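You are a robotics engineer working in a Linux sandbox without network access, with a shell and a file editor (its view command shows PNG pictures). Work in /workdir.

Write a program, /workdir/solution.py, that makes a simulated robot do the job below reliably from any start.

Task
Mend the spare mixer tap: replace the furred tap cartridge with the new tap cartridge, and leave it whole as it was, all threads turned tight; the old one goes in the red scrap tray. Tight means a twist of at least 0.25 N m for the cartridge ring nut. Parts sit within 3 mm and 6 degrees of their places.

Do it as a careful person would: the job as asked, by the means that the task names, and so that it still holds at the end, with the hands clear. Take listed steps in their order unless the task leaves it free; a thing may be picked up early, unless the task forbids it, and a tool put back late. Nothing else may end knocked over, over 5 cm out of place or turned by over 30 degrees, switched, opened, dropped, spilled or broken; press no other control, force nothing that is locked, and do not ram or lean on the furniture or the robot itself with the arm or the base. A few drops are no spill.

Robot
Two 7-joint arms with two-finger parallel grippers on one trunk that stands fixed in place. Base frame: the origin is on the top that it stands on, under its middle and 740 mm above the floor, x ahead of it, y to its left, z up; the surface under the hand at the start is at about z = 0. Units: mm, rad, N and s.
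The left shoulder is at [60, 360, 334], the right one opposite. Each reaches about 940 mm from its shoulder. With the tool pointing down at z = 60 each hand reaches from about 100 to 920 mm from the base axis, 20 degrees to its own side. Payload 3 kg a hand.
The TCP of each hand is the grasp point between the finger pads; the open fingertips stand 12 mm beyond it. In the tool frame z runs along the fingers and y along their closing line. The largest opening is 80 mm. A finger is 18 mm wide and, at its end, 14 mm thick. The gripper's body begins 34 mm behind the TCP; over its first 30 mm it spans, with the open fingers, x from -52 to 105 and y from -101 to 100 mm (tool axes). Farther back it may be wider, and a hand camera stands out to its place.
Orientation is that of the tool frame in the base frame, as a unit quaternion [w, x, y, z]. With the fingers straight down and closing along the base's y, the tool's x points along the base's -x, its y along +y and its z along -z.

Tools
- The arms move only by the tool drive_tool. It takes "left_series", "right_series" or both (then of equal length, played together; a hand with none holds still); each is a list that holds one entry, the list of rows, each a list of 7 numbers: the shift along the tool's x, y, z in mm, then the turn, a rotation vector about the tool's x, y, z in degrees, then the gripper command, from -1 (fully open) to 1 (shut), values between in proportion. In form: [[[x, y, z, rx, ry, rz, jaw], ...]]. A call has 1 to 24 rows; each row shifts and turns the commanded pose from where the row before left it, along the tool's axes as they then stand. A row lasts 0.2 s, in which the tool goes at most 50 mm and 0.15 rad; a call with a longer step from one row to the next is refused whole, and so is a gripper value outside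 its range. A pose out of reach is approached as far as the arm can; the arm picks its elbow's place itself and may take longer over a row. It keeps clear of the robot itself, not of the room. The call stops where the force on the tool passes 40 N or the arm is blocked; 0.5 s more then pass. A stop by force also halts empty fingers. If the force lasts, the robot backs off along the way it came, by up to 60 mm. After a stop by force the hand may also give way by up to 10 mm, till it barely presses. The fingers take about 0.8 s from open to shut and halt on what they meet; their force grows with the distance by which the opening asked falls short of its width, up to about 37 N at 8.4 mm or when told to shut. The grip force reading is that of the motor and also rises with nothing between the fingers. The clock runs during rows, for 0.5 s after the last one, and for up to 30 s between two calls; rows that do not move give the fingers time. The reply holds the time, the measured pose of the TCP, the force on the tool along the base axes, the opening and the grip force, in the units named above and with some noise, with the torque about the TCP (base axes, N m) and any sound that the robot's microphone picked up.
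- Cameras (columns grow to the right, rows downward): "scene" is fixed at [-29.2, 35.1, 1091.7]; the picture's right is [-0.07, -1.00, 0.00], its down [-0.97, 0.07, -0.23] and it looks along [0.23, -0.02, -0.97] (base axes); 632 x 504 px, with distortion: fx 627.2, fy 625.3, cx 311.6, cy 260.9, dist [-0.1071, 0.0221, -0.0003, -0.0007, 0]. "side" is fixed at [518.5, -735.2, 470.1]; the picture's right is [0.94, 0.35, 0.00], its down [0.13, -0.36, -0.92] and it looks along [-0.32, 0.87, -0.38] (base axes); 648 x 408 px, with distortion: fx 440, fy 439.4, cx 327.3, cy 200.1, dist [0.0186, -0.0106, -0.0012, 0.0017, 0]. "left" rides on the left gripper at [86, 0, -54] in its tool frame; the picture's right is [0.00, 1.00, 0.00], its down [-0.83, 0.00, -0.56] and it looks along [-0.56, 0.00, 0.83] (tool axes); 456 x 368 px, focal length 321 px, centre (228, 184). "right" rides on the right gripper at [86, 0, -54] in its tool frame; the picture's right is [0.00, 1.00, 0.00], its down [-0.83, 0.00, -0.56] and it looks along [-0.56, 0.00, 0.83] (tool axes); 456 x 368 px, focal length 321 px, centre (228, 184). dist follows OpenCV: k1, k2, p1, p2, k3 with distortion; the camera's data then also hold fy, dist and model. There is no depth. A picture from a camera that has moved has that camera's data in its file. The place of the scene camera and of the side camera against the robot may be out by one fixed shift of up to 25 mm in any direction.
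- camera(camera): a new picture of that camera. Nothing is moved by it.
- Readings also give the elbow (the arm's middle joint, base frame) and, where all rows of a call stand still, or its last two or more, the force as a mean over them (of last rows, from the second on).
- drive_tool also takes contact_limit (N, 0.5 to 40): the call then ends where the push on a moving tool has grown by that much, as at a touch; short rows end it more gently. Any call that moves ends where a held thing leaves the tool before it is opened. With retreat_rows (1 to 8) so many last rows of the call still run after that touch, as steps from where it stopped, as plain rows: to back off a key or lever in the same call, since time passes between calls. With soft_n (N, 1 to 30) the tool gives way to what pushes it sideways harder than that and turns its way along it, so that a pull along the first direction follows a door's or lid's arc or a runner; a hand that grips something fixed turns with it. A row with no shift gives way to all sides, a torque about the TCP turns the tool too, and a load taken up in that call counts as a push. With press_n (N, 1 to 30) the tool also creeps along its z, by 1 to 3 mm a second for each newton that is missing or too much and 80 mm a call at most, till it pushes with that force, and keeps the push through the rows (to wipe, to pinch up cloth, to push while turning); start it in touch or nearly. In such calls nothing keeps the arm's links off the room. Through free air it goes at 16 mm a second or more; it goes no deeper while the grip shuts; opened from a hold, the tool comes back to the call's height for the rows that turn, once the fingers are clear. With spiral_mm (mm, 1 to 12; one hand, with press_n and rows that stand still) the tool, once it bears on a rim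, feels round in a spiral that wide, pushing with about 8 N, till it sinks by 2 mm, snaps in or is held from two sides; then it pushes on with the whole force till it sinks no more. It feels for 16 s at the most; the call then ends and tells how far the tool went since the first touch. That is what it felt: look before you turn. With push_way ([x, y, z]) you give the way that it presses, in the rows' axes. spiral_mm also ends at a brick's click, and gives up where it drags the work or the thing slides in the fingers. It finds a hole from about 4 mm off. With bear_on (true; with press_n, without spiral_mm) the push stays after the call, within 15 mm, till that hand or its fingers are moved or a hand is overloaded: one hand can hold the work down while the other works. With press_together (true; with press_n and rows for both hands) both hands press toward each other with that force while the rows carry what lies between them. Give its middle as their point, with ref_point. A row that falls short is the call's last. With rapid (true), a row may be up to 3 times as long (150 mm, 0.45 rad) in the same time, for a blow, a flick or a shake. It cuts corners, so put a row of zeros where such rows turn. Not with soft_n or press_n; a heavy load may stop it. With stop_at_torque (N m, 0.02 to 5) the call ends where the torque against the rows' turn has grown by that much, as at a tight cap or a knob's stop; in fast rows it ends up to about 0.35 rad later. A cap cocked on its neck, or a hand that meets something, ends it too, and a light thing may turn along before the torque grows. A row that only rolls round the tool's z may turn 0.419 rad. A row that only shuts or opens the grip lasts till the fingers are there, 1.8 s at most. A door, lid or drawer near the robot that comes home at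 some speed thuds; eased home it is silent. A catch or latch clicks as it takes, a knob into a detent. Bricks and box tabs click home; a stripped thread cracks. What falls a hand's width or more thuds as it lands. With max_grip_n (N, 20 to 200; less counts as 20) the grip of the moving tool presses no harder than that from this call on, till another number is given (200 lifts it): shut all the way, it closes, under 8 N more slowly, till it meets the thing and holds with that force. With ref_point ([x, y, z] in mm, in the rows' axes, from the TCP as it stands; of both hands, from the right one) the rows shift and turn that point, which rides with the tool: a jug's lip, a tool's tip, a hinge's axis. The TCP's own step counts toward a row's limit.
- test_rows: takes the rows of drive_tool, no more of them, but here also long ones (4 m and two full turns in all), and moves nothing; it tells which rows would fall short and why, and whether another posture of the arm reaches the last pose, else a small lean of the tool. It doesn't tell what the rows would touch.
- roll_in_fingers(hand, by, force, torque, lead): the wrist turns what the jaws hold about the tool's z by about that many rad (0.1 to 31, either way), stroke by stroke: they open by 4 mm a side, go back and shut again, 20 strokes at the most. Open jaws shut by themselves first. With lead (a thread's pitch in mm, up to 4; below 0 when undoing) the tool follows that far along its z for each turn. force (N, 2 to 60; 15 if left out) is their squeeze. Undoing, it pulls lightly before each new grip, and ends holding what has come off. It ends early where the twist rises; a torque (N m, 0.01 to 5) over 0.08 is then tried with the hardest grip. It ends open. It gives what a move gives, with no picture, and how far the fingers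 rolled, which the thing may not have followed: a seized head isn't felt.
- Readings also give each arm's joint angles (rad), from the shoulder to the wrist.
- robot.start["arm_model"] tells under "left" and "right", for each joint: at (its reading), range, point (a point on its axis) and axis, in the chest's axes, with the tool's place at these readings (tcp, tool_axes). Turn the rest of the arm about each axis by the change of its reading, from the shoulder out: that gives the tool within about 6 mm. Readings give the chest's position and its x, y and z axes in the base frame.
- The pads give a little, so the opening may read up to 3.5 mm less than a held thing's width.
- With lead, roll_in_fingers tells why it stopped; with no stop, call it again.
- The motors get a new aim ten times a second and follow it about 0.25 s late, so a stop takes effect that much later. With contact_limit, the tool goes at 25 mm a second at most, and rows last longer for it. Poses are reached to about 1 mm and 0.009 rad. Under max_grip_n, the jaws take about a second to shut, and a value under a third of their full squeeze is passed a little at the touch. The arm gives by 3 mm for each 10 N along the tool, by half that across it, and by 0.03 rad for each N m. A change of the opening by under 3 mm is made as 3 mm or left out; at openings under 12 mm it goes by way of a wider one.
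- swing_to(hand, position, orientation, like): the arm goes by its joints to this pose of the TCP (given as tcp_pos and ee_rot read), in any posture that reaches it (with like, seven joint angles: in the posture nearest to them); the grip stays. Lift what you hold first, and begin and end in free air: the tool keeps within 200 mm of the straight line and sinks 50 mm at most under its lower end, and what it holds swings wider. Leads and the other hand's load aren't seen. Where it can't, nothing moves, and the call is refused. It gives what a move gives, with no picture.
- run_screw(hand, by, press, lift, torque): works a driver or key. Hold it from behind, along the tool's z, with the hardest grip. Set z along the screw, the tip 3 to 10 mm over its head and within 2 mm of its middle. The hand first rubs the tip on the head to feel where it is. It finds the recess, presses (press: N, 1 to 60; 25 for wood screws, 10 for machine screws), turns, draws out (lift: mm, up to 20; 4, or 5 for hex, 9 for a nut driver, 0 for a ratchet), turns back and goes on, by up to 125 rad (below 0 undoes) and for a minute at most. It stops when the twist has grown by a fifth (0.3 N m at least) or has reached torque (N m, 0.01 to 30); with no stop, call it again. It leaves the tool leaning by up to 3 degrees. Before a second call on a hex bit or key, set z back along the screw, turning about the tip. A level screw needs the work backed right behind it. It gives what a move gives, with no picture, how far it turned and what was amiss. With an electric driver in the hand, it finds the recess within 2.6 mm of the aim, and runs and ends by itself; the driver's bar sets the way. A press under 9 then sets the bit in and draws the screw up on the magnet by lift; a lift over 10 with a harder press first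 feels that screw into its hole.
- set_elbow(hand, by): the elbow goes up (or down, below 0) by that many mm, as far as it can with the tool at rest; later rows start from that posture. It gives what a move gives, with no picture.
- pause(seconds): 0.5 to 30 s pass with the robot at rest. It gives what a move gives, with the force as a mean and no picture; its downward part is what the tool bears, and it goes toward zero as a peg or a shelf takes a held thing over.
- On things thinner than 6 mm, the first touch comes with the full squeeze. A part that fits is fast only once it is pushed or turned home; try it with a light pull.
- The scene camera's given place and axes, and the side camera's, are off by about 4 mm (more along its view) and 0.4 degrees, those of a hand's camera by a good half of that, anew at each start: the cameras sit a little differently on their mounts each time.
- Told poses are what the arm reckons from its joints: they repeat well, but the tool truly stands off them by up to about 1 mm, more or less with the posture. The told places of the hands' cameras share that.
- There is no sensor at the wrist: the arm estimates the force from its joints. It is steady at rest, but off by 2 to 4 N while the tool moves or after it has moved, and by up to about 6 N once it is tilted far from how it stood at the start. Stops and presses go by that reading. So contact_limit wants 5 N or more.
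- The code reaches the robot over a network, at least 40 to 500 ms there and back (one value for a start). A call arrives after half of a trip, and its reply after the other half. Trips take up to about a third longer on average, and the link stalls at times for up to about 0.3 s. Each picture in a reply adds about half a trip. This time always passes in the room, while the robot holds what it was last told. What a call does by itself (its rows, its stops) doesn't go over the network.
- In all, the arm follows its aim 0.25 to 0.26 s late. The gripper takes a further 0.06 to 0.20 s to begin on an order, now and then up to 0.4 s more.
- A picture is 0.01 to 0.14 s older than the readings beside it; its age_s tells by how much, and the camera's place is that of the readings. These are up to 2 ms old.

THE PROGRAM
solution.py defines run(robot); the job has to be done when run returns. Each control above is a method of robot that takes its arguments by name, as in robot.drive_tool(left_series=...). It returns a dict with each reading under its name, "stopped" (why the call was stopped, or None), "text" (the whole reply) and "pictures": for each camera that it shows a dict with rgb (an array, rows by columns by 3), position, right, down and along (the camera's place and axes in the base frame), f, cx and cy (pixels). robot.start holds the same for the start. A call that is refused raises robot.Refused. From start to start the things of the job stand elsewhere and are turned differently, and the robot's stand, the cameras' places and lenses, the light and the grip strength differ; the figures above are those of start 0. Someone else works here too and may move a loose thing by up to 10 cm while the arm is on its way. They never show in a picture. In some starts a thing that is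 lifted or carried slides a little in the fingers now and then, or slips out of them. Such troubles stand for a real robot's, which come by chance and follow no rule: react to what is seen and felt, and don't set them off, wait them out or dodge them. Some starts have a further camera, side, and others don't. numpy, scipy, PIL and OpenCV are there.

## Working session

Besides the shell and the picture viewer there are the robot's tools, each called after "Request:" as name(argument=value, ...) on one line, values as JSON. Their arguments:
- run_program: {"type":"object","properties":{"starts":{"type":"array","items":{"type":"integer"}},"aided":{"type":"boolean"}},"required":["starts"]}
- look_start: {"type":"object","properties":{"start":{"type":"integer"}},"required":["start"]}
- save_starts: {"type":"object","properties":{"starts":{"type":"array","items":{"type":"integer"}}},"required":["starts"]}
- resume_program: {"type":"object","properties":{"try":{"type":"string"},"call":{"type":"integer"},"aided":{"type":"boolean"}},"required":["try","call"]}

Start 0 reads:
t: 0.0
left_tcp_pos: [393.1, 464.6, 413.6]
left_ee_rot: [0.0, 0.0, 1.0, 0.0]
left_wrist_force: [0.0, -0.1, 0.0]
left_ft_torque: [0.01, -0.01, 0.0]
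left_opening: 79.9
left_gripper_force: 0.1
left_joint angles: [-0.218, -0.672, -0.07, 2.484, -0.045, 1.328, -0.262]
left_elbow: [-70.0, 337.1, 633.1]
right_tcp_pos: [483.5, -35.5, 430.0]
right_ee_rot: [0.0, 0.0, 1.0, 0.0]
right_wrist_force: [0.1, -0.1, 0.1]
right_ft_torque: [0.0, 0.02, 0.01]
right_opening: 79.9
right_gripper_force: 0.1
right_joint angles: [0.562, -0.093, 0.087, 1.923, 0.009, 1.311, 0.648]
right_elbow: [101.0, -326.0, 655.9]
chest position: [-0.1, 0.2, 333.9]
chest axes: [[1.0, -0.0004, 0.0], [0.0004, 1.0, 0.0], [0.0, 0.0, 1.0]]
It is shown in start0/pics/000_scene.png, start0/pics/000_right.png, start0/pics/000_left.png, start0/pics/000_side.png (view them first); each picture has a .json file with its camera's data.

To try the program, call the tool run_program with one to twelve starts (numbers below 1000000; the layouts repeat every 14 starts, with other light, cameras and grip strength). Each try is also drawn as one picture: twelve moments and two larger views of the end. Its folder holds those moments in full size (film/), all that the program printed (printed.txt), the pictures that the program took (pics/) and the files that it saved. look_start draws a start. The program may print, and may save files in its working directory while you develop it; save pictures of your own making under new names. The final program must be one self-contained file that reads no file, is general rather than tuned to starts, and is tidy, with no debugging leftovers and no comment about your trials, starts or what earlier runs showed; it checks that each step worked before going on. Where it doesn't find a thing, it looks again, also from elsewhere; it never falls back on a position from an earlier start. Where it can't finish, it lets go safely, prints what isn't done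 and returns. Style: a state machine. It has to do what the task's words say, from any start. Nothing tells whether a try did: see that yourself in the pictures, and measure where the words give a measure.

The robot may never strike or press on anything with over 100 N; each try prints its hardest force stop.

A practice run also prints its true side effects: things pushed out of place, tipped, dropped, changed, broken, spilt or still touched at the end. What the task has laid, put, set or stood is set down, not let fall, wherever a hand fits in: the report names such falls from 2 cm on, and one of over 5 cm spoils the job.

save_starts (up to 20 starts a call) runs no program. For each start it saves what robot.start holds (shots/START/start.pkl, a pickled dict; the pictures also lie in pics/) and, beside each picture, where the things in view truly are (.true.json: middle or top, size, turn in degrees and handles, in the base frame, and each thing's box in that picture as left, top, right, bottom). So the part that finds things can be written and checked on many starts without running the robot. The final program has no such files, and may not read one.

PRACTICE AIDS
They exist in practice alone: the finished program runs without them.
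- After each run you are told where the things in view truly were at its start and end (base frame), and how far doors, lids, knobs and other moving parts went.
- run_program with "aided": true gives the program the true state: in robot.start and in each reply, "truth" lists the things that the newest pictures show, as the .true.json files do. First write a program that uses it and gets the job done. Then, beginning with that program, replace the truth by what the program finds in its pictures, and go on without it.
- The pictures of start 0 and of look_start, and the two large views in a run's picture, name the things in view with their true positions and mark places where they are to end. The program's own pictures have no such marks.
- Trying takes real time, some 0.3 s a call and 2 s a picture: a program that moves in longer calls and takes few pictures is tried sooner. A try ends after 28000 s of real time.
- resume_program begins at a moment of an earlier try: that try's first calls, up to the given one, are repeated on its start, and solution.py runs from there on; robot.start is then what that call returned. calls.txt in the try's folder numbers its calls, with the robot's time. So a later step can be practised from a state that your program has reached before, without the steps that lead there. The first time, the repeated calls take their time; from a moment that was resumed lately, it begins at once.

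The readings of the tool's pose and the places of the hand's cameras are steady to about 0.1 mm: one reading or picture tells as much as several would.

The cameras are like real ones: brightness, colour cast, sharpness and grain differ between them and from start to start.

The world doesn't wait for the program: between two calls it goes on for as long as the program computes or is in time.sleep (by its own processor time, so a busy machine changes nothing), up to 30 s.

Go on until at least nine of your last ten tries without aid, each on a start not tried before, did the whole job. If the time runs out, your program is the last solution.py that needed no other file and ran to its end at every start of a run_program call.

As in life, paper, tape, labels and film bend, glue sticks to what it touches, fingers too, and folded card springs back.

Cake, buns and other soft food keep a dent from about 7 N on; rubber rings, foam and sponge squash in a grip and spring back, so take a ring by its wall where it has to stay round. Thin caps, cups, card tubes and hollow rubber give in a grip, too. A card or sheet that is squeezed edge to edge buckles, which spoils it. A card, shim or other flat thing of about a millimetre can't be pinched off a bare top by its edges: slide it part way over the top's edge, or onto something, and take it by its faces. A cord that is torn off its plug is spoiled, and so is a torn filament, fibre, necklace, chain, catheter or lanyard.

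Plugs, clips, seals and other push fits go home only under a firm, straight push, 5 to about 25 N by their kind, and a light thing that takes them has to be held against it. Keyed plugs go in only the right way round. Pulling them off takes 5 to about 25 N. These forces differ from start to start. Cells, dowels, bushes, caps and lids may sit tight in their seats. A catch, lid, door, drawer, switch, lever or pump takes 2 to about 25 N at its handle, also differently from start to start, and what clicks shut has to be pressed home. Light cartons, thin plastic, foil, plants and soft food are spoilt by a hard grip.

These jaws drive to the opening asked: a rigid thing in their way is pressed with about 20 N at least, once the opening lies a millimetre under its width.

```bash
cd /workdir; ls -laR . | head -50; cat start0/pics/*.json; nproc; free -g; python3 -c "import cv2, numpy, scipy; print(cv2.__version__, numpy.__version__, scipy.__version__)"; pip list 2>/dev/null
```

```text
.:
total 16
drwxr-xr-x  4 agent agent 4096 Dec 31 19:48 .
drwxr-xr-x 22 root  root  4096 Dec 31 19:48 ..
drwxr-xr-x  2 agent agent 4096 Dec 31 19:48 pics
drwxr-xr-x  3 agent agent 4096 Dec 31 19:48 start0

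./pics:
total 8
drwxr-xr-x 2 agent agent 4096 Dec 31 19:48 .
drwxr-xr-x 4 agent agent 4096 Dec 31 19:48 ..

./start0:
total 12
drwxr-xr-x 3 agent agent 4096 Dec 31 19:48 .
drwxr-xr-x 4 agent agent 4096 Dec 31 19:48 ..
drwxr-xr-x 2 agent agent 4096 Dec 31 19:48 pics

./start0/pics:
total 1260
drwxr-xr-x 2 agent agent   4096 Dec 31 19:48 .
drwxr-xr-x 3 agent agent   4096 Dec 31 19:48 ..
-rw-r--r-- 1 agent agent    193 Jan  1  1970 000_left.json
-rw-r--r-- 1 agent agent 223676 Jan  1  1970 000_left.png
-rw-r--r-- 1 agent agent    193 Jan  1  1970 000_right.json
-rw-r--r-- 1 agent agent 235025 Jan  1  1970 000_right.png
-rw-r--r-- 1 agent agent    276 Jan  1  1970 000_scene.json
-rw-r--r-- 1 agent agent 420945 Jan  1  1970 000_scene.png
-rw-r--r-- 1 agent agent    273 Jan  1  1970 000_side.json
-rw-r--r-- 1 agent agent 377685 Jan  1  1970 000_side.png
{"position": [306.6, 465.2, 468.3], "right": [0.0005, 1.0, -0.0003], "down": [0.8264, -0.0002, 0.5631], "along": [0.5631, -0.0005, -0.8264], "f": 320.9, "cx": 228.0, "cy": 184.0, "age_s": 0.03}{"position": [397.5, -36.1, 484.1], "right": [0.0002, 1.0, -0.0009], "down": [0.8261, 0.0003, 0.5634], "along": [0.5634, -0.0008, -0.8261], "f": 320.9, "cx": 228.0, "cy": 184.0, "age_s": 0.019}{"position": [-29.2, 35.1, 1091.7], "right": [-0.0725, -0.9974, 0.0], "down": [-0.9702, 0.0705, -0.2319], "along": [0.2313, -0.0168, -0.9727], "f": 627.2, "cx": 311.6, "cy": 260.9, "fy": 625.3, "dist": [-0.1071, 0.0221, -0.0003, -0.0007, 0], "model": "radial", "age_s": 0.103}{"position": [518.5, -735.2, 470.1], "right": [0.9364, 0.3509, 0.0], "down": [0.1335, -0.3562, -0.9248], "along": [-0.3245, 0.866, -0.3804], "f": 440.0, "cx": 327.3, "cy": 200.1, "fy": 439.4, "dist": [0.0186, -0.0106, -0.0012, 0.0017, 0], "model": "radial", "age_s": 0.071}2
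               total        used        free      shared  buff/cache   available
Mem:               3           0           3           0           0           3
Swap:              0           0           0
4.12.0 2.3.5 1.16.1
```

View /workdir/start0/pics/000_scene.png

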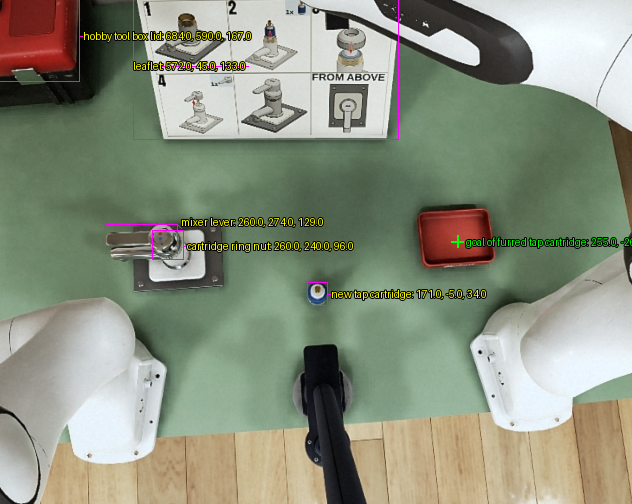

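View /workdir/start0/pics/000_right.png

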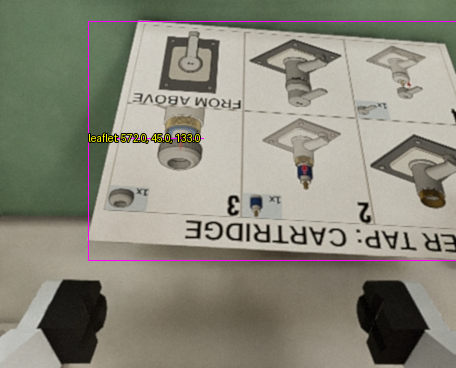

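View /workdir/start0/pics/000_left.png

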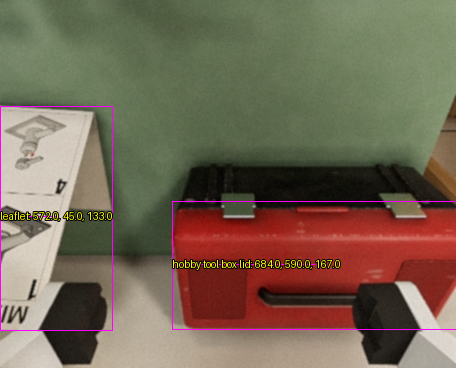

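View /workdir/start0/pics/000_side.png

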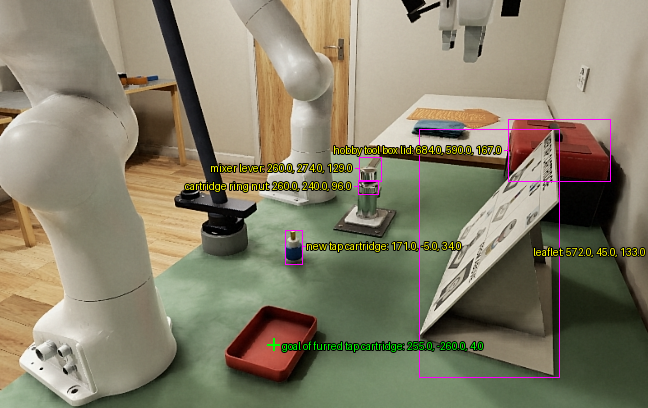

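Request:
save_starts(starts=[0,1,2,3,4,5,6,7,8,9,10,11,12,13])

```text
shots/0: start.pkl, pics/000_scene.true.json, pics/000_right.true.json, pics/000_left.true.json, pics/000_side.true.json
shots/1: start.pkl, pics/000_scene.true.json, pics/000_right.true.json, pics/000_left.true.json, pics/000_side.true.json
shots/2: start.pkl, pics/000_scene.true.json, pics/000_right.true.json, pics/000_left.true.json, pics/000_side.true.json
shots/3: start.pkl, pics/000_scene.true.json, pics/000_right.true.json, pics/000_left.true.json, pics/000_side.true.json
shots/4: start.pkl, pics/000_scene.true.json, pics/000_right.true.json, pics/000_left.true.json, pics/000_side.true.json
shots/5: start.pkl, pics/000_scene.true.json, pics/000_right.true.json, pics/000_left.true.json, pics/000_side.true.json
shots/6: start.pkl, pics/000_scene.true.json, pics/000_right.true.json, pics/000_left.true.json, pics/000_side.true.json
shots/7: start.pkl, pics/000_scene.true.json, pics/000_right.true.json, pics/000_left.true.json, pics/000_side.true.json
shots/8: start.pkl, pics/000_scene.true.json, pics/000_right.true.json, pics/000_left.true.json, pics/000_side.true.json
shots/9: start.pkl, pics/000_scene.true.json, pics/000_right.true.json, pics/000_left.true.json, pics/000_side.true.json
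shots/10: start.pkl, pics/000_scene.true.json, pics/000_right.true.json, pics/000_left.true.json, pics/000_side.true.json
shots/11: start.pkl, pics/000_scene.true.json, pics/000_right.true.json, pics/000_left.true.json, pics/000_side.true.json
shots/12: start.pkl, pics/000_scene.true.json, pics/000_right.true.json, pics/000_left.true.json, pics/000_side.true.json
shots/13: start.pkl, pics/000_scene.true.json, pics/000_right.true.json, pics/000_left.true.json, pics/000_side.true.json
```

```bash
cd /workdir; ls -R shots/0; cat shots/0/pics/000_scene.true.json; echo; python3 -c "
import pickle
d=pickle.load(open('shots/0/start.pkl','rb'))
for k,v in d.items():
    if k=='pictures':
        for c,p in v.items(): print(c,{a:(b if a!='rgb' else b.shape) for a,b in p.items()})
    else: print(k,':',v)
"
python3 -c "
import json
for s in range(14):
    print('start',s)
    seen={}
    for c in ['scene','side','left','right']:
        try: t=json.load(open(f'shots/{s}/pics/000_{c}.true.json'))
        except Exception as e: print(e); continue
        for th in (t if isinstance(t,list) else t.get('things',t)):
            seen[str(th.get('name'))]={k:v for k,v in th.items() if k not in('box','name')}
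    for k,v in seen.items(): print('  ',k,v)
"
```

```text
shots/0:
pics
start.pkl

shots/0/pics:
000_left.json
000_left.png
000_left.true.json
000_right.json
000_right.png
000_right.true.json
000_scene.json
000_scene.png
000_scene.true.json
000_side.json
000_side.png
000_side.true.json
{"time_s": 0.0, "things": [{"name": "new tap cartridge", "centre": [171.0, -5.0, 34.0], "size": [35.0, 35.0, 68.0], "yaw": -99.0, "tilt": 0, "foot_top_z": [0.0, 68.0], "box": [307, 282, 327, 305]}, {"name": "cartridge ring nut", "centre": [260.0, 240.0, 96.0], "size": [50.0, 50.0, 25.0], "yaw": 180.0, "tilt": 0, "foot_top_z": [84.0, 109.0], "box": [152, 230, 183, 259]}, {"name": "mixer lever", "centre": [260.0, 274.0, 129.0], "size": [42.0, 110.0, 32.0], "yaw": 180.0, "tilt": 0, "foot_top_z": [114.0, 145.0], "box": [105, 224, 177, 253]}, {"name": "scrap dish", "top": [255.0, -260.0, 4.0], "size": [124.0, 94.0], "yaw": -90.0}, {"name": "leaflet", "centre": [572.0, 45.0, 133.0], "size": [420.0, 193.0, 265.0], "yaw": -94.0, "tilt": 0, "foot_top_z": [0.0, 265.0], "box": [133, -9, 398, 139]}, {"name": "hobby tool box lid", "centre": [684.0, 590.0, 167.0], "handles": [[578.0, 590.0, 131.0]], "moves": "turns", "axis": [0.0, 1.0, 0.0], "pivot": [791.0, 590.0, 125.0], "now": -0.0, "shut_open": [0.0, 105.0], "box": [-22, -5, 79, 81]}]}
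stopped : None
text : t: 0.0
left_tcp_pos: [393.1, 464.6, 413.6]
left_ee_rot: [0.0, 0.0, 1.0, 0.0]
left_wrist_force: [0.0, -0.1, 0.0]
left_ft_torque: [0.01, -0.01, 0.0]
left_opening: 79.9
left_gripper_force: 0.1
left_joint angles: [-0.218, -0.672, -0.07, 2.484, -0.045, 1.328, -0.262]
left_elbow: [-70.0, 337.1, 633.1]
right_tcp_pos: [483.5, -35.5, 430.0]
right_ee_rot: [0.0, 0.0, 1.0, 0.0]
right_wrist_force: [0.1, -0.1, 0.1]
right_ft_torque: [0.0, 0.02, 0.01]
right_opening: 79.9
right_gripper_force: 0.1
right_joint angles: [0.562, -0.093, 0.087, 1.923, 0.009, 1.311, 0.648]
right_elbow: [101.0, -326.0, 655.9]
chest position: [-0.1, 0.2, 333.9]
chest axes: [[1.0, -0.0004, 0.0], [0.0004, 1.0, 0.0], [0.0, 0.0, 1.0]]
t : 0.0
left_tcp_pos : [393.1, 464.6, 413.6]
left_ee_rot : [0.0, 0.0, 1.0, 0.0]
left_wrist_force : [0.0, -0.1, 0.0]
left_ft_torque : [0.01, -0.01, 0.0]
left_opening : 79.9
left_gripper_force : 0.1
left_joint angles : [-0.218, -0.672, -0.07, 2.484, -0.045, 1.328, -0.262]
left_elbow : [-70.0, 337.1, 633.1]
right_tcp_pos : [483.5, -35.5, 430.0]
right_ee_rot : [0.0, 0.0, 1.0, 0.0]
right_wrist_force : [0.1, -0.1, 0.1]
right_ft_torque : [0.0, 0.02, 0.01]
right_opening : 79.9
right_gripper_force : 0.1
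right_joint angles : [0.562, -0.093, 0.087, 1.923, 0.009, 1.311, 0.648]
right_elbow : [101.0, -326.0, 655.9]
chest position : [-0.1, 0.2, 333.9]
chest axes : [[1.0, -0.0004, 0.0], [0.0004, 1.0, 0.0], [0.0, 0.0, 1.0]]
scene {'position': array([ -29.2,   35.1, 1091.7]), 'right': array([-0.0725, -0.9974,  0.    ]), 'down': array([-0.9702,  0.0705, -0.2319]), 'along': array([ 0.2313, -0.0168, -0.9727]), 'f': 627.2, 'cx': 311.6, 'cy': 260.9, 'fy': 625.3, 'dist': array([-0.1071,  0.0221, -0.0003, -0.0007,  0.    ]), 'model': 'radial', 'age_s': 0.103, 'rgb': (504, 632, 3)}
right {'position': array([397.5, -36.1, 484.1]), 'right': array([ 2.e-04,  1.e+00, -9.e-04]), 'down': array([8.261e-01, 3.000e-04, 5.634e-01]), 'along': array([ 5.634e-01, -8.000e-04, -8.261e-01]), 'f': 320.9, 'cx': 228.0, 'cy': 184.0, 'age_s': 0.019, 'rgb': (368, 456, 3)}
left {'position': array([306.6, 465.2, 468.3]), 'right': array([ 5.e-04,  1.e+00, -3.e-04]), 'down': array([ 8.264e-01, -2.000e-04,  5.631e-01]), 'along': array([ 5.631e-01, -5.000e-04, -8.264e-01]), 'f': 320.9, 'cx': 228.0, 'cy': 184.0, 'age_s': 0.03, 'rgb': (368, 456, 3)}
side {'position': array([ 518.5, -735.2,  470.1]), 'right': array([0.9364, 0.3509, 0.    ]), 'down': array([ 0.1335, -0.3562, -0.9248]), 'along': array([-0.3245,  0.866 , -0.3804]), 'f': 440.0, 'cx': 327.3, 'cy': 200.1, 'fy': 439.4, 'dist': array([ 0.0186, -0.0106, -0.0012,  0.0017,  0.    ]), 'model': 'radial', 'age_s': 0.071, 'rgb': (408, 648, 3)}
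arm_model : {'left': {'at': [-0.21764, -0.6716, -0.06981, 2.48378, -0.04468, 1.3282, -0.26145], 'range': [[-2.86234, 2.86234], [-1.72788, 1.72788], [-2.86234, 2.86234], [0.10472, 3.03687], [-2.86234, 2.86234], [-0.57596, 3.12414], [-3.64774, 2.07694]], 'point': [[60.0, 360.0, 0.0], [60.0, 360.0, 0.0], [-132.0, 317.6, 247.4], [-70.3, 337.1, 298.6], [307.9, 442.1, 286.5], [307.9, 442.1, 286.5], [392.9, 464.9, 179.5]], 'axis': [[0.0, 0.0, -1.0], [-0.2159, 0.9764, 0.0], [0.6076, 0.1343, -0.7828], [-0.2686, 0.9623, -0.0434], [-0.9378, -0.251, 0.2399], [-0.2585, 0.966, 0.0], [-0.0002, -0.0001, 1.0]], 'slides': [False, False, False, False, False, False, False], 'tcp': [393.0, 464.9, 79.5], 'tool_axes': [[-1.0, 0.0, -0.0002], [0.0, 1.0, 0.0001], [0.0002, 0.0001, -1.0]]}, 'right': {'at': [0.56269, -0.09198, 0.08727, 1.92283, 0.00785, 1.31004, 0.64717], 'range': [[-2.86234, 2.86234], [-1.72788, 1.72788], [-2.86234, 2.86234], [0.10472, 3.03687], [-2.86234, 2.86234], [-0.57596, 3.12414], [-3.64774, 2.07694]], 'point': [[60.0, -360.0, 0.0], [60.0, -360.0, 0.0], [35.4, -375.5, 314.7], [100.8, -325.7, 322.2], [413.3, -88.5, 303.1], [413.3, -88.5, 303.1], [483.5, -35.4, 196.1]], 'axis': [[0.0, 0.0, 1.0], [-0.5335, 0.8458, 0.0], [-0.0777, -0.049, 0.9958], [-0.605, 0.7962, -0.008], [0.7706, 0.5829, -0.2575], [-0.6034, 0.7975, -0.0004], [0.0005, -0.0001, -1.0]], 'slides': [False, False, False, False, False, False, False], 'tcp': [483.6, -35.4, 96.1], 'tool_axes': [[-1.0, -0.0006, -0.0005], [-0.0006, 1.0, -0.0001], [0.0005, -0.0001, -1.0]]}}
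start 0
   new tap cartridge {'centre': [171.0, -5.0, 34.0], 'size': [35.0, 35.0, 68.0], 'yaw': -99.0, 'tilt': 0, 'foot_top_z': [0.0, 68.0]}
   cartridge ring nut {'centre': [260.0, 240.0, 96.0], 'size': [50.0, 50.0, 25.0], 'yaw': 180.0, 'tilt': 0, 'foot_top_z': [84.0, 109.0]}
   mixer lever {'centre': [260.0, 274.0, 129.0], 'size': [42.0, 110.0, 32.0], 'yaw': 180.0, 'tilt': 0, 'foot_top_z': [114.0, 145.0]}
   scrap dish {'top': [255.0, -260.0, 4.0], 'size': [124.0, 94.0], 'yaw': -90.0}
   leaflet {'centre': [572.0, 45.0, 133.0], 'size': [420.0, 193.0, 265.0], 'yaw': -94.0, 'tilt': 0, 'foot_top_z': [0.0, 265.0]}
   hobby tool box lid {'centre': [684.0, 590.0, 167.0], 'handles': [[578.0, 590.0, 131.0]], 'moves': 'turns', 'axis': [0.0, 1.0, 0.0], 'pivot': [791.0, 590.0, 125.0], 'now': -0.0, 'shut_open': [0.0, 105.0]}
start 1
   new tap cartridge {'centre': [250.0, 476.0, 34.0], 'size': [35.0, 35.0, 68.0], 'yaw': -90.0, 'tilt': 0, 'foot_top_z': [0.0, 68.0]}
   cartridge ring nut {'centre': [354.0, 339.0, 96.0], 'size': [50.0, 50.0, 25.0], 'yaw': 135.0, 'tilt': 0, 'foot_top_z': [84.0, 109.0]}
   mixer lever {'centre': [377.0, 363.0, 129.0], 'size': [42.0, 110.0, 32.0], 'yaw': 135.0, 'tilt': 0, 'foot_top_z': [114.0, 145.0]}
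   scrap dish {'top': [162.0, 190.0, 4.0], 'size': [124.0, 94.0], 'yaw': 37.0}
   leaflet {'centre': [380.0, 26.0, 133.0], 'size': [420.0, 193.0, 265.0], 'yaw': -134.0, 'tilt': 0, 'foot_top_z': [0.0, 265.0]}
start 2
   new tap cartridge {'centre': [336.0, 303.0, 34.0], 'size': [35.0, 35.0, 68.0], 'yaw': -82.0, 'tilt': 0, 'foot_top_z': [0.0, 68.0]}
   cartridge ring nut {'centre': [210.0, 290.0, 96.0], 'size': [50.0, 50.0, 25.0], 'yaw': 180.0, 'tilt': 0, 'foot_top_z': [84.0, 109.0]}
   mixer lever {'centre': [210.0, 324.0, 129.0], 'size': [42.0, 110.0, 32.0], 'yaw': 180.0, 'tilt': 0, 'foot_top_z': [114.0, 145.0]}
   scrap dish {'top': [205.0, -210.0, 4.0], 'size': [124.0, 94.0], 'yaw': -90.0}
   leaflet {'centre': [547.0, 103.0, 133.0], 'size': [420.0, 193.0, 265.0], 'yaw': -82.0, 'tilt': 0, 'foot_top_z': [0.0, 265.0]}
   hobby tool box lid {'centre': [634.0, 640.0, 167.0], 'handles': [[528.0, 640.0, 131.0]], 'moves': 'turns', 'axis': [0.0, 1.0, 0.0], 'pivot': [741.0, 640.0, 125.0], 'now': -0.0, 'shut_open': [0.0, 105.0]}
   hobby tool box {'centre': [635.0, 640.0, 62.0], 'size': [400.0, 208.0, 123.0], 'yaw': -90.0, 'tilt': 0, 'foot_top_z': [0.0, 123.0]}
   third socket switch {'centre': [758.0, -255.0, 287.0], 'handles': [[756.0, -255.0, 280.0]], 'moves': 'turns', 'axis': [0.0, -1.0, 0.0], 'pivot': [760.0, -255.0, 287.0], 'now': -7.0, 'shut_open': [-7.0, 7.0]}
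   fourth socket switch {'centre': [758.0, -285.0, 287.0], 'handles': [[758.0, -285.0, 279.0]], 'moves': 'turns', 'axis': [0.0, -1.0, 0.0], 'pivot': [760.0, -285.0, 287.0], 'now': 7.0, 'shut_open': [-7.0, 7.0]}
start 3
   new tap cartridge {'centre': [148.0, 132.0, 34.0], 'size': [35.0, 35.0, 68.0], 'yaw': -26.0, 'tilt': 0, 'foot_top_z': [0.0, 68.0]}
   cartridge ring nut {'centre': [210.0, 290.0, 96.0], 'size': [50.0, 50.0, 25.0], 'yaw': 180.0, 'tilt': 0, 'foot_top_z': [84.0, 109.0]}
   mixer lever {'centre': [210.0, 324.0, 129.0], 'size': [42.0, 110.0, 32.0], 'yaw': 180.0, 'tilt': 0, 'foot_top_z': [114.0, 145.0]}
   scrap dish {'top': [205.0, -210.0, 4.0], 'size': [124.0, 94.0], 'yaw': -90.0}
   hobby tool box lid {'centre': [634.0, 640.0, 167.0], 'handles': [[528.0, 640.0, 131.0]], 'moves': 'turns', 'axis': [0.0, 1.0, 0.0], 'pivot': [741.0, 640.0, 125.0], 'now': -0.0, 'shut_open': [0.0, 105.0]}
   leaflet {'centre': [515.0, 194.0, 133.0], 'size': [420.0, 193.0, 265.0], 'yaw': -78.0, 'tilt': 0, 'foot_top_z': [0.0, 265.0]}
   hobby tool box {'centre': [635.0, 640.0, 62.0], 'size': [400.0, 208.0, 123.0], 'yaw': -90.0, 'tilt': 0, 'foot_top_z': [0.0, 123.0]}
start 4
   new tap cartridge {'centre': [216.0, 175.0, 34.0], 'size': [35.0, 35.0, 68.0], 'yaw': -125.0, 'tilt': 0, 'foot_top_z': [0.0, 68.0]}
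   cartridge ring nut {'centre': [210.0, 290.0, 96.0], 'size': [50.0, 50.0, 25.0], 'yaw': 180.0, 'tilt': 0, 'foot_top_z': [84.0, 109.0]}
   mixer lever {'centre': [210.0, 324.0, 129.0], 'size': [42.0, 110.0, 32.0], 'yaw': 180.0, 'tilt': 0, 'foot_top_z': [114.0, 145.0]}
   scrap dish {'top': [205.0, -210.0, 4.0], 'size': [124.0, 94.0], 'yaw': -90.0}
   hobby tool box lid {'centre': [634.0, 640.0, 167.0], 'handles': [[528.0, 640.0, 131.0]], 'moves': 'turns', 'axis': [0.0, 1.0, 0.0], 'pivot': [741.0, 640.0, 125.0], 'now': -0.0, 'shut_open': [0.0, 105.0]}
   leaflet {'centre': [576.0, 159.0, 133.0], 'size': [420.0, 193.0, 265.0], 'yaw': -79.0, 'tilt': 0, 'foot_top_z': [0.0, 265.0]}
   third socket switch {'centre': [758.0, -255.0, 287.0], 'handles': [[756.0, -255.0, 280.0]], 'moves': 'turns', 'axis': [0.0, -1.0, 0.0], 'pivot': [760.0, -255.0, 287.0], 'now': -7.0, 'shut_open': [-7.0, 7.0]}
   hobby tool box {'centre': [635.0, 640.0, 62.0], 'size': [400.0, 208.0, 123.0], 'yaw': -90.0, 'tilt': 0, 'foot_top_z': [0.0, 123.0]}
   fourth socket switch {'centre': [758.0, -285.0, 287.0], 'handles': [[758.0, -285.0, 279.0]], 'moves': 'turns', 'axis': [0.0, -1.0, 0.0], 'pivot': [760.0, -285.0, 287.0], 'now': 7.0, 'shut_open': [-7.0, 7.0]}
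start 5
   new tap cartridge {'centre': [127.0, 31.0, 34.0], 'size': [35.0, 35.0, 68.0], 'yaw': 96.0, 'tilt': 0, 'foot_top_z': [0.0, 68.0]}
   cartridge ring nut {'centre': [260.0, 240.0, 96.0], 'size': [50.0, 50.0, 25.0], 'yaw': -180.0, 'tilt': 0, 'foot_top_z': [84.0, 109.0]}
   mixer lever {'centre': [260.0, 274.0, 129.0], 'size': [42.0, 110.0, 32.0], 'yaw': -180.0, 'tilt': 0, 'foot_top_z': [114.0, 145.0]}
   scrap dish {'top': [255.0, -260.0, 4.0], 'size': [124.0, 94.0], 'yaw': -90.0}
   hobby tool box lid {'centre': [684.0, 590.0, 167.0], 'handles': [[578.0, 590.0, 131.0]], 'moves': 'turns', 'axis': [0.0, 1.0, 0.0], 'pivot': [791.0, 590.0, 125.0], 'now': -0.0, 'shut_open': [0.0, 105.0]}
   leaflet {'centre': [632.0, 128.0, 133.0], 'size': [420.0, 193.0, 265.0], 'yaw': -105.0, 'tilt': 0, 'foot_top_z': [0.0, 265.0]}
   hobby tool box {'centre': [685.0, 590.0, 62.0], 'size': [400.0, 208.0, 123.0], 'yaw': -90.0, 'tilt': 0, 'foot_top_z': [0.0, 123.0]}
   third socket switch {'centre': [809.0, -305.0, 287.0], 'handles': [[806.0, -305.0, 280.0]], 'moves': 'turns', 'axis': [0.0, -1.0, 0.0], 'pivot': [810.0, -305.0, 287.0], 'now': -7.0, 'shut_open': [-7.0, 7.0]}
   fourth socket switch {'centre': [809.0, -335.0, 287.0], 'handles': [[808.0, -335.0, 279.0]], 'moves': 'turns', 'axis': [0.0, -1.0, 0.0], 'pivot': [810.0, -335.0, 287.0], 'now': 7.0, 'shut_open': [-7.0, 7.0]}
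start 6
   new tap cartridge {'centre': [193.0, -54.0, 34.0], 'size': [35.0, 35.0, 68.0], 'yaw': -52.0, 'tilt': 0, 'foot_top_z': [0.0, 68.0]}
   cartridge ring nut {'centre': [260.0, 140.0, 96.0], 'size': [50.0, 50.0, 25.0], 'yaw': -180.0, 'tilt': 0, 'foot_top_z': [84.0, 109.0]}
   mixer lever {'centre': [260.0, 174.0, 129.0], 'size': [42.0, 110.0, 32.0], 'yaw': -180.0, 'tilt': 0, 'foot_top_z': [114.0, 145.0]}
   scrap dish {'top': [255.0, -360.0, 4.0], 'size': [124.0, 94.0], 'yaw': -90.0}
   leaflet {'centre': [564.0, 37.0, 133.0], 'size': [420.0, 193.0, 265.0], 'yaw': -98.0, 'tilt': 0, 'foot_top_z': [0.0, 265.0]}
   third socket switch {'centre': [809.0, -405.0, 287.0], 'handles': [[806.0, -405.0, 280.0]], 'moves': 'turns', 'axis': [0.0, -1.0, 0.0], 'pivot': [810.0, -405.0, 287.0], 'now': -7.0, 'shut_open': [-7.0, 7.0]}
   fourth socket switch {'centre': [809.0, -435.0, 287.0], 'handles': [[808.0, -435.0, 279.0]], 'moves': 'turns', 'axis': [0.0, -1.0, 0.0], 'pivot': [810.0, -435.0, 287.0], 'now': 7.0, 'shut_open': [-7.0, 7.0]}
   hobby tool box lid {'centre': [684.0, 490.0, 167.0], 'handles': [[578.0, 490.0, 131.0]], 'moves': 'turns', 'axis': [0.0, 1.0, 0.0], 'pivot': [791.0, 490.0, 125.0], 'now': -0.0, 'shut_open': [0.0, 105.0]}
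start 7
   new tap cartridge {'centre': [103.0, 79.0, 34.0], 'size': [35.0, 35.0, 68.0], 'yaw': 28.0, 'tilt': 0, 'foot_top_z': [0.0, 68.0]}
   cartridge ring nut {'centre': [260.0, 140.0, 96.0], 'size': [50.0, 50.0, 25.0], 'yaw': 180.0, 'tilt': 0, 'foot_top_z': [84.0, 109.0]}
   mixer lever {'centre': [260.0, 174.0, 129.0], 'size': [42.0, 110.0, 32.0], 'yaw': 180.0, 'tilt': 0, 'foot_top_z': [114.0, 145.0]}
   scrap dish {'top': [255.0, -360.0, 4.0], 'size': [124.0, 94.0], 'yaw': -90.0}
   leaflet {'centre': [553.0, -48.0, 133.0], 'size': [420.0, 193.0, 265.0], 'yaw': -87.0, 'tilt': 0, 'foot_top_z': [0.0, 265.0]}
   third socket switch {'centre': [808.0, -405.0, 287.0], 'handles': [[806.0, -405.0, 280.0]], 'moves': 'turns', 'axis': [0.0, -1.0, 0.0], 'pivot': [810.0, -405.0, 287.0], 'now': -7.0, 'shut_open': [-7.0, 7.0]}
   hobby tool box lid {'centre': [684.0, 490.0, 167.0], 'handles': [[578.0, 490.0, 131.0]], 'moves': 'turns', 'axis': [0.0, 1.0, 0.0], 'pivot': [791.0, 490.0, 125.0], 'now': -0.0, 'shut_open': [0.0, 105.0]}
   fourth socket switch {'centre': [808.0, -435.0, 287.0], 'handles': [[808.0, -435.0, 279.0]], 'moves': 'turns', 'axis': [0.0, -1.0, 0.0], 'pivot': [810.0, -435.0, 287.0], 'now': 7.0, 'shut_open': [-7.0, 7.0]}
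   hobby tool box {'centre': [685.0, 490.0, 62.0], 'size': [400.0, 208.0, 123.0], 'yaw': -90.0, 'tilt': 0, 'foot_top_z': [0.0, 123.0]}
start 8
   new tap cartridge {'centre': [138.0, 120.0, 34.0], 'size': [35.0, 35.0, 68.0], 'yaw': 155.0, 'tilt': 0, 'foot_top_z': [0.0, 68.0]}
   cartridge ring nut {'centre': [260.0, 240.0, 96.0], 'size': [50.0, 50.0, 25.0], 'yaw': 180.0, 'tilt': 0, 'foot_top_z': [84.0, 109.0]}
   mixer lever {'centre': [260.0, 274.0, 129.0], 'size': [42.0, 110.0, 32.0], 'yaw': 180.0, 'tilt': 0, 'foot_top_z': [114.0, 145.0]}
   scrap dish {'top': [255.0, -260.0, 4.0], 'size': [124.0, 94.0], 'yaw': -90.0}
   leaflet {'centre': [560.0, 53.0, 133.0], 'size': [420.0, 193.0, 265.0], 'yaw': -83.0, 'tilt': 0, 'foot_top_z': [0.0, 265.0]}
   hobby tool box lid {'centre': [684.0, 590.0, 167.0], 'handles': [[578.0, 590.0, 131.0]], 'moves': 'turns', 'axis': [0.0, 1.0, 0.0], 'pivot': [791.0, 590.0, 125.0], 'now': -0.0, 'shut_open': [0.0, 105.0]}
   hobby tool box {'centre': [685.0, 590.0, 62.0], 'size': [400.0, 208.0, 123.0], 'yaw': -90.0, 'tilt': 0, 'foot_top_z': [0.0, 123.0]}
start 9
   new tap cartridge {'centre': [385.0, 228.0, 34.0], 'size': [35.0, 35.0, 68.0], 'yaw': -133.0, 'tilt': 0, 'foot_top_z': [0.0, 68.0]}
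   cartridge ring nut {'centre': [260.0, 140.0, 96.0], 'size': [50.0, 50.0, 25.0], 'yaw': 180.0, 'tilt': 0, 'foot_top_z': [84.0, 109.0]}
   mixer lever {'centre': [260.0, 174.0, 129.0], 'size': [42.0, 110.0, 32.0], 'yaw': 180.0, 'tilt': 0, 'foot_top_z': [114.0, 145.0]}
   scrap dish {'top': [185.0, -42.0, 4.0], 'size': [124.0, 94.0], 'yaw': -96.0}
   leaflet {'centre': [619.0, 41.0, 133.0], 'size': [420.0, 193.0, 265.0], 'yaw': -107.0, 'tilt': 0, 'foot_top_z': [0.0, 265.0]}
   hobby tool box lid {'centre': [684.0, 490.0, 167.0], 'handles': [[578.0, 490.0, 131.0]], 'moves': 'turns', 'axis': [0.0, 1.0, 0.0], 'pivot': [791.0, 490.0, 125.0], 'now': -0.0, 'shut_open': [0.0, 105.0]}
   hobby tool box {'centre': [685.0, 490.0, 62.0], 'size': [400.0, 208.0, 123.0], 'yaw': -90.0, 'tilt': 0, 'foot_top_z': [0.0, 123.0]}
start 10
   new tap cartridge {'centre': [190.0, 71.0, 34.0], 'size': [35.0, 35.0, 68.0], 'yaw': 102.0, 'tilt': 0, 'foot_top_z': [0.0, 68.0]}
   cartridge ring nut {'centre': [260.0, 240.0, 96.0], 'size': [50.0, 50.0, 25.0], 'yaw': -180.0, 'tilt': 0, 'foot_top_z': [84.0, 109.0]}
   mixer lever {'centre': [260.0, 274.0, 129.0], 'size': [42.0, 110.0, 32.0], 'yaw': -180.0, 'tilt': 0, 'foot_top_z': [114.0, 145.0]}
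   scrap dish {'top': [255.0, -260.0, 4.0], 'size': [124.0, 94.0], 'yaw': -90.0}
   hobby tool box lid {'centre': [684.0, 590.0, 167.0], 'handles': [[578.0, 590.0, 131.0]], 'moves': 'turns', 'axis': [0.0, 1.0, 0.0], 'pivot': [791.0, 590.0, 125.0], 'now': -0.0, 'shut_open': [0.0, 105.0]}
   leaflet {'centre': [551.0, 40.0, 133.0], 'size': [420.0, 193.0, 265.0], 'yaw': -93.0, 'tilt': 0, 'foot_top_z': [0.0, 265.0]}
   third socket switch {'centre': [809.0, -305.0, 287.0], 'handles': [[806.0, -305.0, 280.0]], 'moves': 'turns', 'axis': [0.0, -1.0, 0.0], 'pivot': [810.0, -305.0, 287.0], 'now': -7.0, 'shut_open': [-7.0, 7.0]}
   fourth socket switch {'centre': [809.0, -335.0, 287.0], 'handles': [[808.0, -335.0, 279.0]], 'moves': 'turns', 'axis': [0.0, -1.0, 0.0], 'pivot': [810.0, -335.0, 287.0], 'now': 7.0, 'shut_open': [-7.0, 7.0]}
   hobby tool box {'centre': [685.0, 590.0, 62.0], 'size': [400.0, 208.0, 123.0], 'yaw': -90.0, 'tilt': 0, 'foot_top_z': [0.0, 123.0]}
start 11
   new tap cartridge {'centre': [280.0, 215.0, 34.0], 'size': [35.0, 35.0, 68.0], 'yaw': -126.0, 'tilt': 0, 'foot_top_z': [0.0, 68.0]}
   cartridge ring nut {'centre': [354.0, 339.0, 96.0], 'size': [50.0, 50.0, 25.0], 'yaw': 135.0, 'tilt': 0, 'foot_top_z': [84.0, 109.0]}
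   mixer lever {'centre': [377.0, 363.0, 129.0], 'size': [42.0, 110.0, 32.0], 'yaw': 135.0, 'tilt': 0, 'foot_top_z': [114.0, 145.0]}
   scrap dish {'top': [158.0, 157.0, 4.0], 'size': [124.0, 94.0], 'yaw': -112.0}
   leaflet {'centre': [417.0, 32.0, 133.0], 'size': [420.0, 193.0, 265.0], 'yaw': -151.0, 'tilt': 0, 'foot_top_z': [0.0, 265.0]}
start 12
   new tap cartridge {'centre': [206.0, 60.0, 34.0], 'size': [35.0, 35.0, 68.0], 'yaw': -70.0, 'tilt': 0, 'foot_top_z': [0.0, 68.0]}
   cartridge ring nut {'centre': [210.0, 290.0, 96.0], 'size': [50.0, 50.0, 25.0], 'yaw': 180.0, 'tilt': 0, 'foot_top_z': [84.0, 109.0]}
   mixer lever {'centre': [210.0, 324.0, 129.0], 'size': [42.0, 110.0, 32.0], 'yaw': 180.0, 'tilt': 0, 'foot_top_z': [114.0, 145.0]}
   scrap dish {'top': [205.0, -210.0, 4.0], 'size': [124.0, 94.0], 'yaw': -90.0}
   leaflet {'centre': [552.0, 187.0, 133.0], 'size': [420.0, 193.0, 265.0], 'yaw': -91.0, 'tilt': 0, 'foot_top_z': [0.0, 265.0]}
   hobby tool box lid {'centre': [634.0, 640.0, 167.0], 'handles': [[528.0, 640.0, 131.0]], 'moves': 'turns', 'axis': [0.0, 1.0, 0.0], 'pivot': [741.0, 640.0, 125.0], 'now': -0.0, 'shut_open': [0.0, 105.0]}
   hobby tool box {'centre': [635.0, 640.0, 62.0], 'size': [400.0, 208.0, 123.0], 'yaw': -90.0, 'tilt': 0, 'foot_top_z': [0.0, 123.0]}
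start 13
   new tap cartridge {'centre': [131.0, 57.0, 34.0], 'size': [35.0, 35.0, 68.0], 'yaw': -92.0, 'tilt': 0, 'foot_top_z': [0.0, 68.0]}
   cartridge ring nut {'centre': [210.0, 240.0, 96.0], 'size': [50.0, 50.0, 25.0], 'yaw': 180.0, 'tilt': 0, 'foot_top_z': [84.0, 109.0]}
   mixer lever {'centre': [210.0, 274.0, 129.0], 'size': [42.0, 110.0, 32.0], 'yaw': 180.0, 'tilt': 0, 'foot_top_z': [114.0, 145.0]}
   scrap dish {'top': [205.0, -260.0, 4.0], 'size': [124.0, 94.0], 'yaw': -90.0}
   hobby tool box lid {'centre': [634.0, 590.0, 167.0], 'handles': [[528.0, 590.0, 131.0]], 'moves': 'turns', 'axis': [0.0, 1.0, 0.0], 'pivot': [741.0, 590.0, 125.0], 'now': -0.0, 'shut_open': [0.0, 105.0]}
   leaflet {'centre': [552.0, 52.0, 133.0], 'size': [420.0, 193.0, 265.0], 'yaw': -94.0, 'tilt': 0, 'foot_top_z': [0.0, 265.0]}
   hobby tool box {'centre': [635.0, 590.0, 62.0], 'size': [400.0, 208.0, 123.0], 'yaw': -90.0, 'tilt': 0, 'foot_top_z': [0.0, 123.0]}
```

```bash
cd /workdir; mkdir -p dev; cat > dev/mont.py <<'E'
import sys,pickle,numpy as np,cv2
def load(s): return pickle.load(open(f'/workdir/shots/{s}/start.pkl','rb'))
def mont(ims,cols,size=None):
    if size is None: size=(max(i.shape[1] for i in ims),max(i.shape[0] for i in ims))
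    out=[]
    for i in ims:
        c=np.zeros((size[1],size[0],3),np.uint8)
        s=min(size[0]/i.shape[1],size[1]/i.shape[0])
        j=cv2.resize(i,None,fx=s,fy=s,interpolation=cv2.INTER_AREA if s<1 else cv2.INTER_CUBIC)
        c[:j.shape[0],:j.shape[1]]=j[:size[1],:size[0]]; out.append(c)
    while len(out)%cols: out.append(np.zeros_like(out[0]))
    return np.vstack([np.hstack(out[i:i+cols]) for i in range(0,len(out),cols)])
def save(n,im): cv2.imwrite(n,im[...,::-1])
E
cd dev; python3 -c "
from mont import *
ims=[];sides=[]
for s in range(14):
    d=load(s); im=d['pictures']['scene']['rgb'].copy(); cv2.putText(im,str(s),(10,490),0,1.2,(255,255,0),3); ims.append(im)
    print(s,list(d['pictures']),d['left_tcp_pos'],d['right_tcp_pos'],d['left_ee_rot'],d['right_ee_rot'],d['pictures']['scene']['position'],d['pictures']['scene']['f'],d['pictures']['scene']['rgb'].shape,d['pictures']['left']['f'],d['pictures']['left']['rgb'].shape,d['chest position'])
    if 'side' in d['pictures']: sides.append(d['pictures']['side']['rgb'])
save('m1.png',mont(ims[:6],3));save('m2.png',mont(ims[6:],3,(632,504))); save('m3.png',mont(sides,4,(486,306)))
"
```

```text
0 ['scene', 'right', 'left', 'side'] [393.1, 464.6, 413.6] [483.5, -35.5, 430.0] [0.0, 0.0, 1.0, 0.0] [0.0, 0.0, 1.0, 0.0] [ -29.2   35.1 1091.7] 627.2 (504, 632, 3) 320.9 (368, 456, 3) [-0.1, 0.2, 333.9]
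1 ['scene', 'right', 'left', 'side'] [451.7, 497.4, 382.6] [480.0, 69.5, 415.6] [0.0, 0.0, 1.0, 0.0] [0.0, 0.0, 1.0, 0.0] [ 119.7  228.5 1031.1] 615.5 (504, 632, 3) 320.9 (368, 456, 3) [0.1, 0.1, 334.1]
2 ['scene', 'right', 'left', 'side'] [412.8, 530.1, 376.7] [481.7, 56.7, 366.9] [0.0, -0.001, 1.0, 0.0] [0.0, 0.0, 1.0, 0.0] [ 173.4   -1.6 1459.4] 627.2 (504, 632, 3) 320.9 (368, 456, 3) [0.0, -0.1, 334.1]
3 ['scene', 'right', 'left', 'side'] [455.8, 493.7, 376.1] [505.9, 91.9, 425.8] [-0.002, 0.0, 1.0, -0.001] [0.0, 0.0, 1.0, 0.0] [ 275.8   99.6 1126.2] 570.8 (504, 632, 3) 320.9 (368, 456, 3) [-0.1, 0.0, 334.0]
4 ['scene', 'right', 'left', 'side'] [423.3, 512.6, 406.0] [483.4, 43.5, 408.8] [0.0, 0.0, 1.0, 0.0] [0.001, 0.001, 1.0, -0.001] [ -35.1 -115.4 1046. ] 364.6 (504, 632, 3) 320.9 (368, 456, 3) [0.2, 0.0, 333.8]
5 ['scene', 'right', 'left', 'side'] [486.4, 431.8, 350.4] [572.4, 22.2, 419.2] [0.0, 0.0, 1.0, 0.0] [0.0, 0.0, 1.0, 0.0] [ -49.2  105.2 1074.4] 442.7 (504, 632, 3) 320.9 (368, 456, 3) [0.1, 0.1, 334.0]
6 ['scene', 'right', 'left', 'side'] [517.4, 208.9, 415.2] [522.3, -187.4, 363.8] [0.0, 0.0, 1.0, 0.0] [0.0, 0.0, 1.0, 0.0] [ 167.1   59.  1083.2] 465.4 (504, 632, 3) 320.9 (368, 456, 3) [0.1, 0.1, 334.2]
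7 ['scene', 'right', 'left', 'side'] [476.8, 291.0, 337.6] [564.7, -192.5, 343.1] [0.0, 0.001, 1.0, 0.0] [0.001, 0.0, 1.0, 0.0] [-130.3 -145.6 1035.2] 500.6 (504, 632, 3) 320.9 (368, 456, 3) [-0.2, 0.0, 334.1]
8 ['scene', 'right', 'left', 'side'] [386.3, 549.4, 322.1] [617.2, 15.2, 348.9] [0.0, 0.0, 1.0, -0.001] [0.0, 0.001, 1.0, 0.0] [  13.6  -25.7 1092.4] 610.9 (504, 632, 3) 320.9 (368, 456, 3) [-0.0, -0.0, 333.8]
9 ['scene', 'right', 'left', 'side'] [426.7, 519.0, 389.8] [482.6, 41.2, 372.8] [0.0, 0.001, 1.0, 0.0] [-0.001, 0.0, 1.0, -0.001] [-176.2  162.8 1314.6] 627.2 (504, 632, 3) 320.9 (368, 456, 3) [0.2, -0.2, 333.7]
10 ['scene', 'right', 'left', 'side'] [464.7, 504.4, 402.1] [610.3, -19.3, 419.0] [0.0, 0.0, 1.0, 0.0] [0.0, 0.0, 1.0, 0.0] [ 113.9   99.  1120.6] 535.8 (504, 632, 3) 320.9 (368, 456, 3) [-0.0, -0.1, 334.2]
11 ['scene', 'right', 'left', 'side'] [461.6, 488.1, 355.3] [478.6, 79.8, 397.0] [0.0, 0.0, 1.0, 0.0] [0.0, 0.0, 1.0, 0.0] [342.5 180.3 991.6] 552.4 (504, 632, 3) 320.9 (368, 456, 3) [-0.1, 0.0, 333.9]
12 ['scene', 'right', 'left', 'side'] [332.7, 480.7, 326.8] [532.2, 48.5, 398.0] [0.0, 0.0, 1.0, 0.0] [0.0, 0.001, 1.0, 0.0] [ 179.    77.3 1086.6] 546.9 (504, 632, 3) 320.9 (368, 456, 3) [0.0, 0.1, 334.0]
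13 ['scene', 'right', 'left', 'side'] [434.2, 516.7, 374.9] [612.4, 7.4, 412.1] [0.001, -0.001, 1.0, 0.001] [0.0, 0.0, 1.0, 0.0] [ -55.1  113.2 1077.9] 435.6 (504, 632, 3) 320.9 (368, 456, 3) [0.1, 0.1, 334.3]
```

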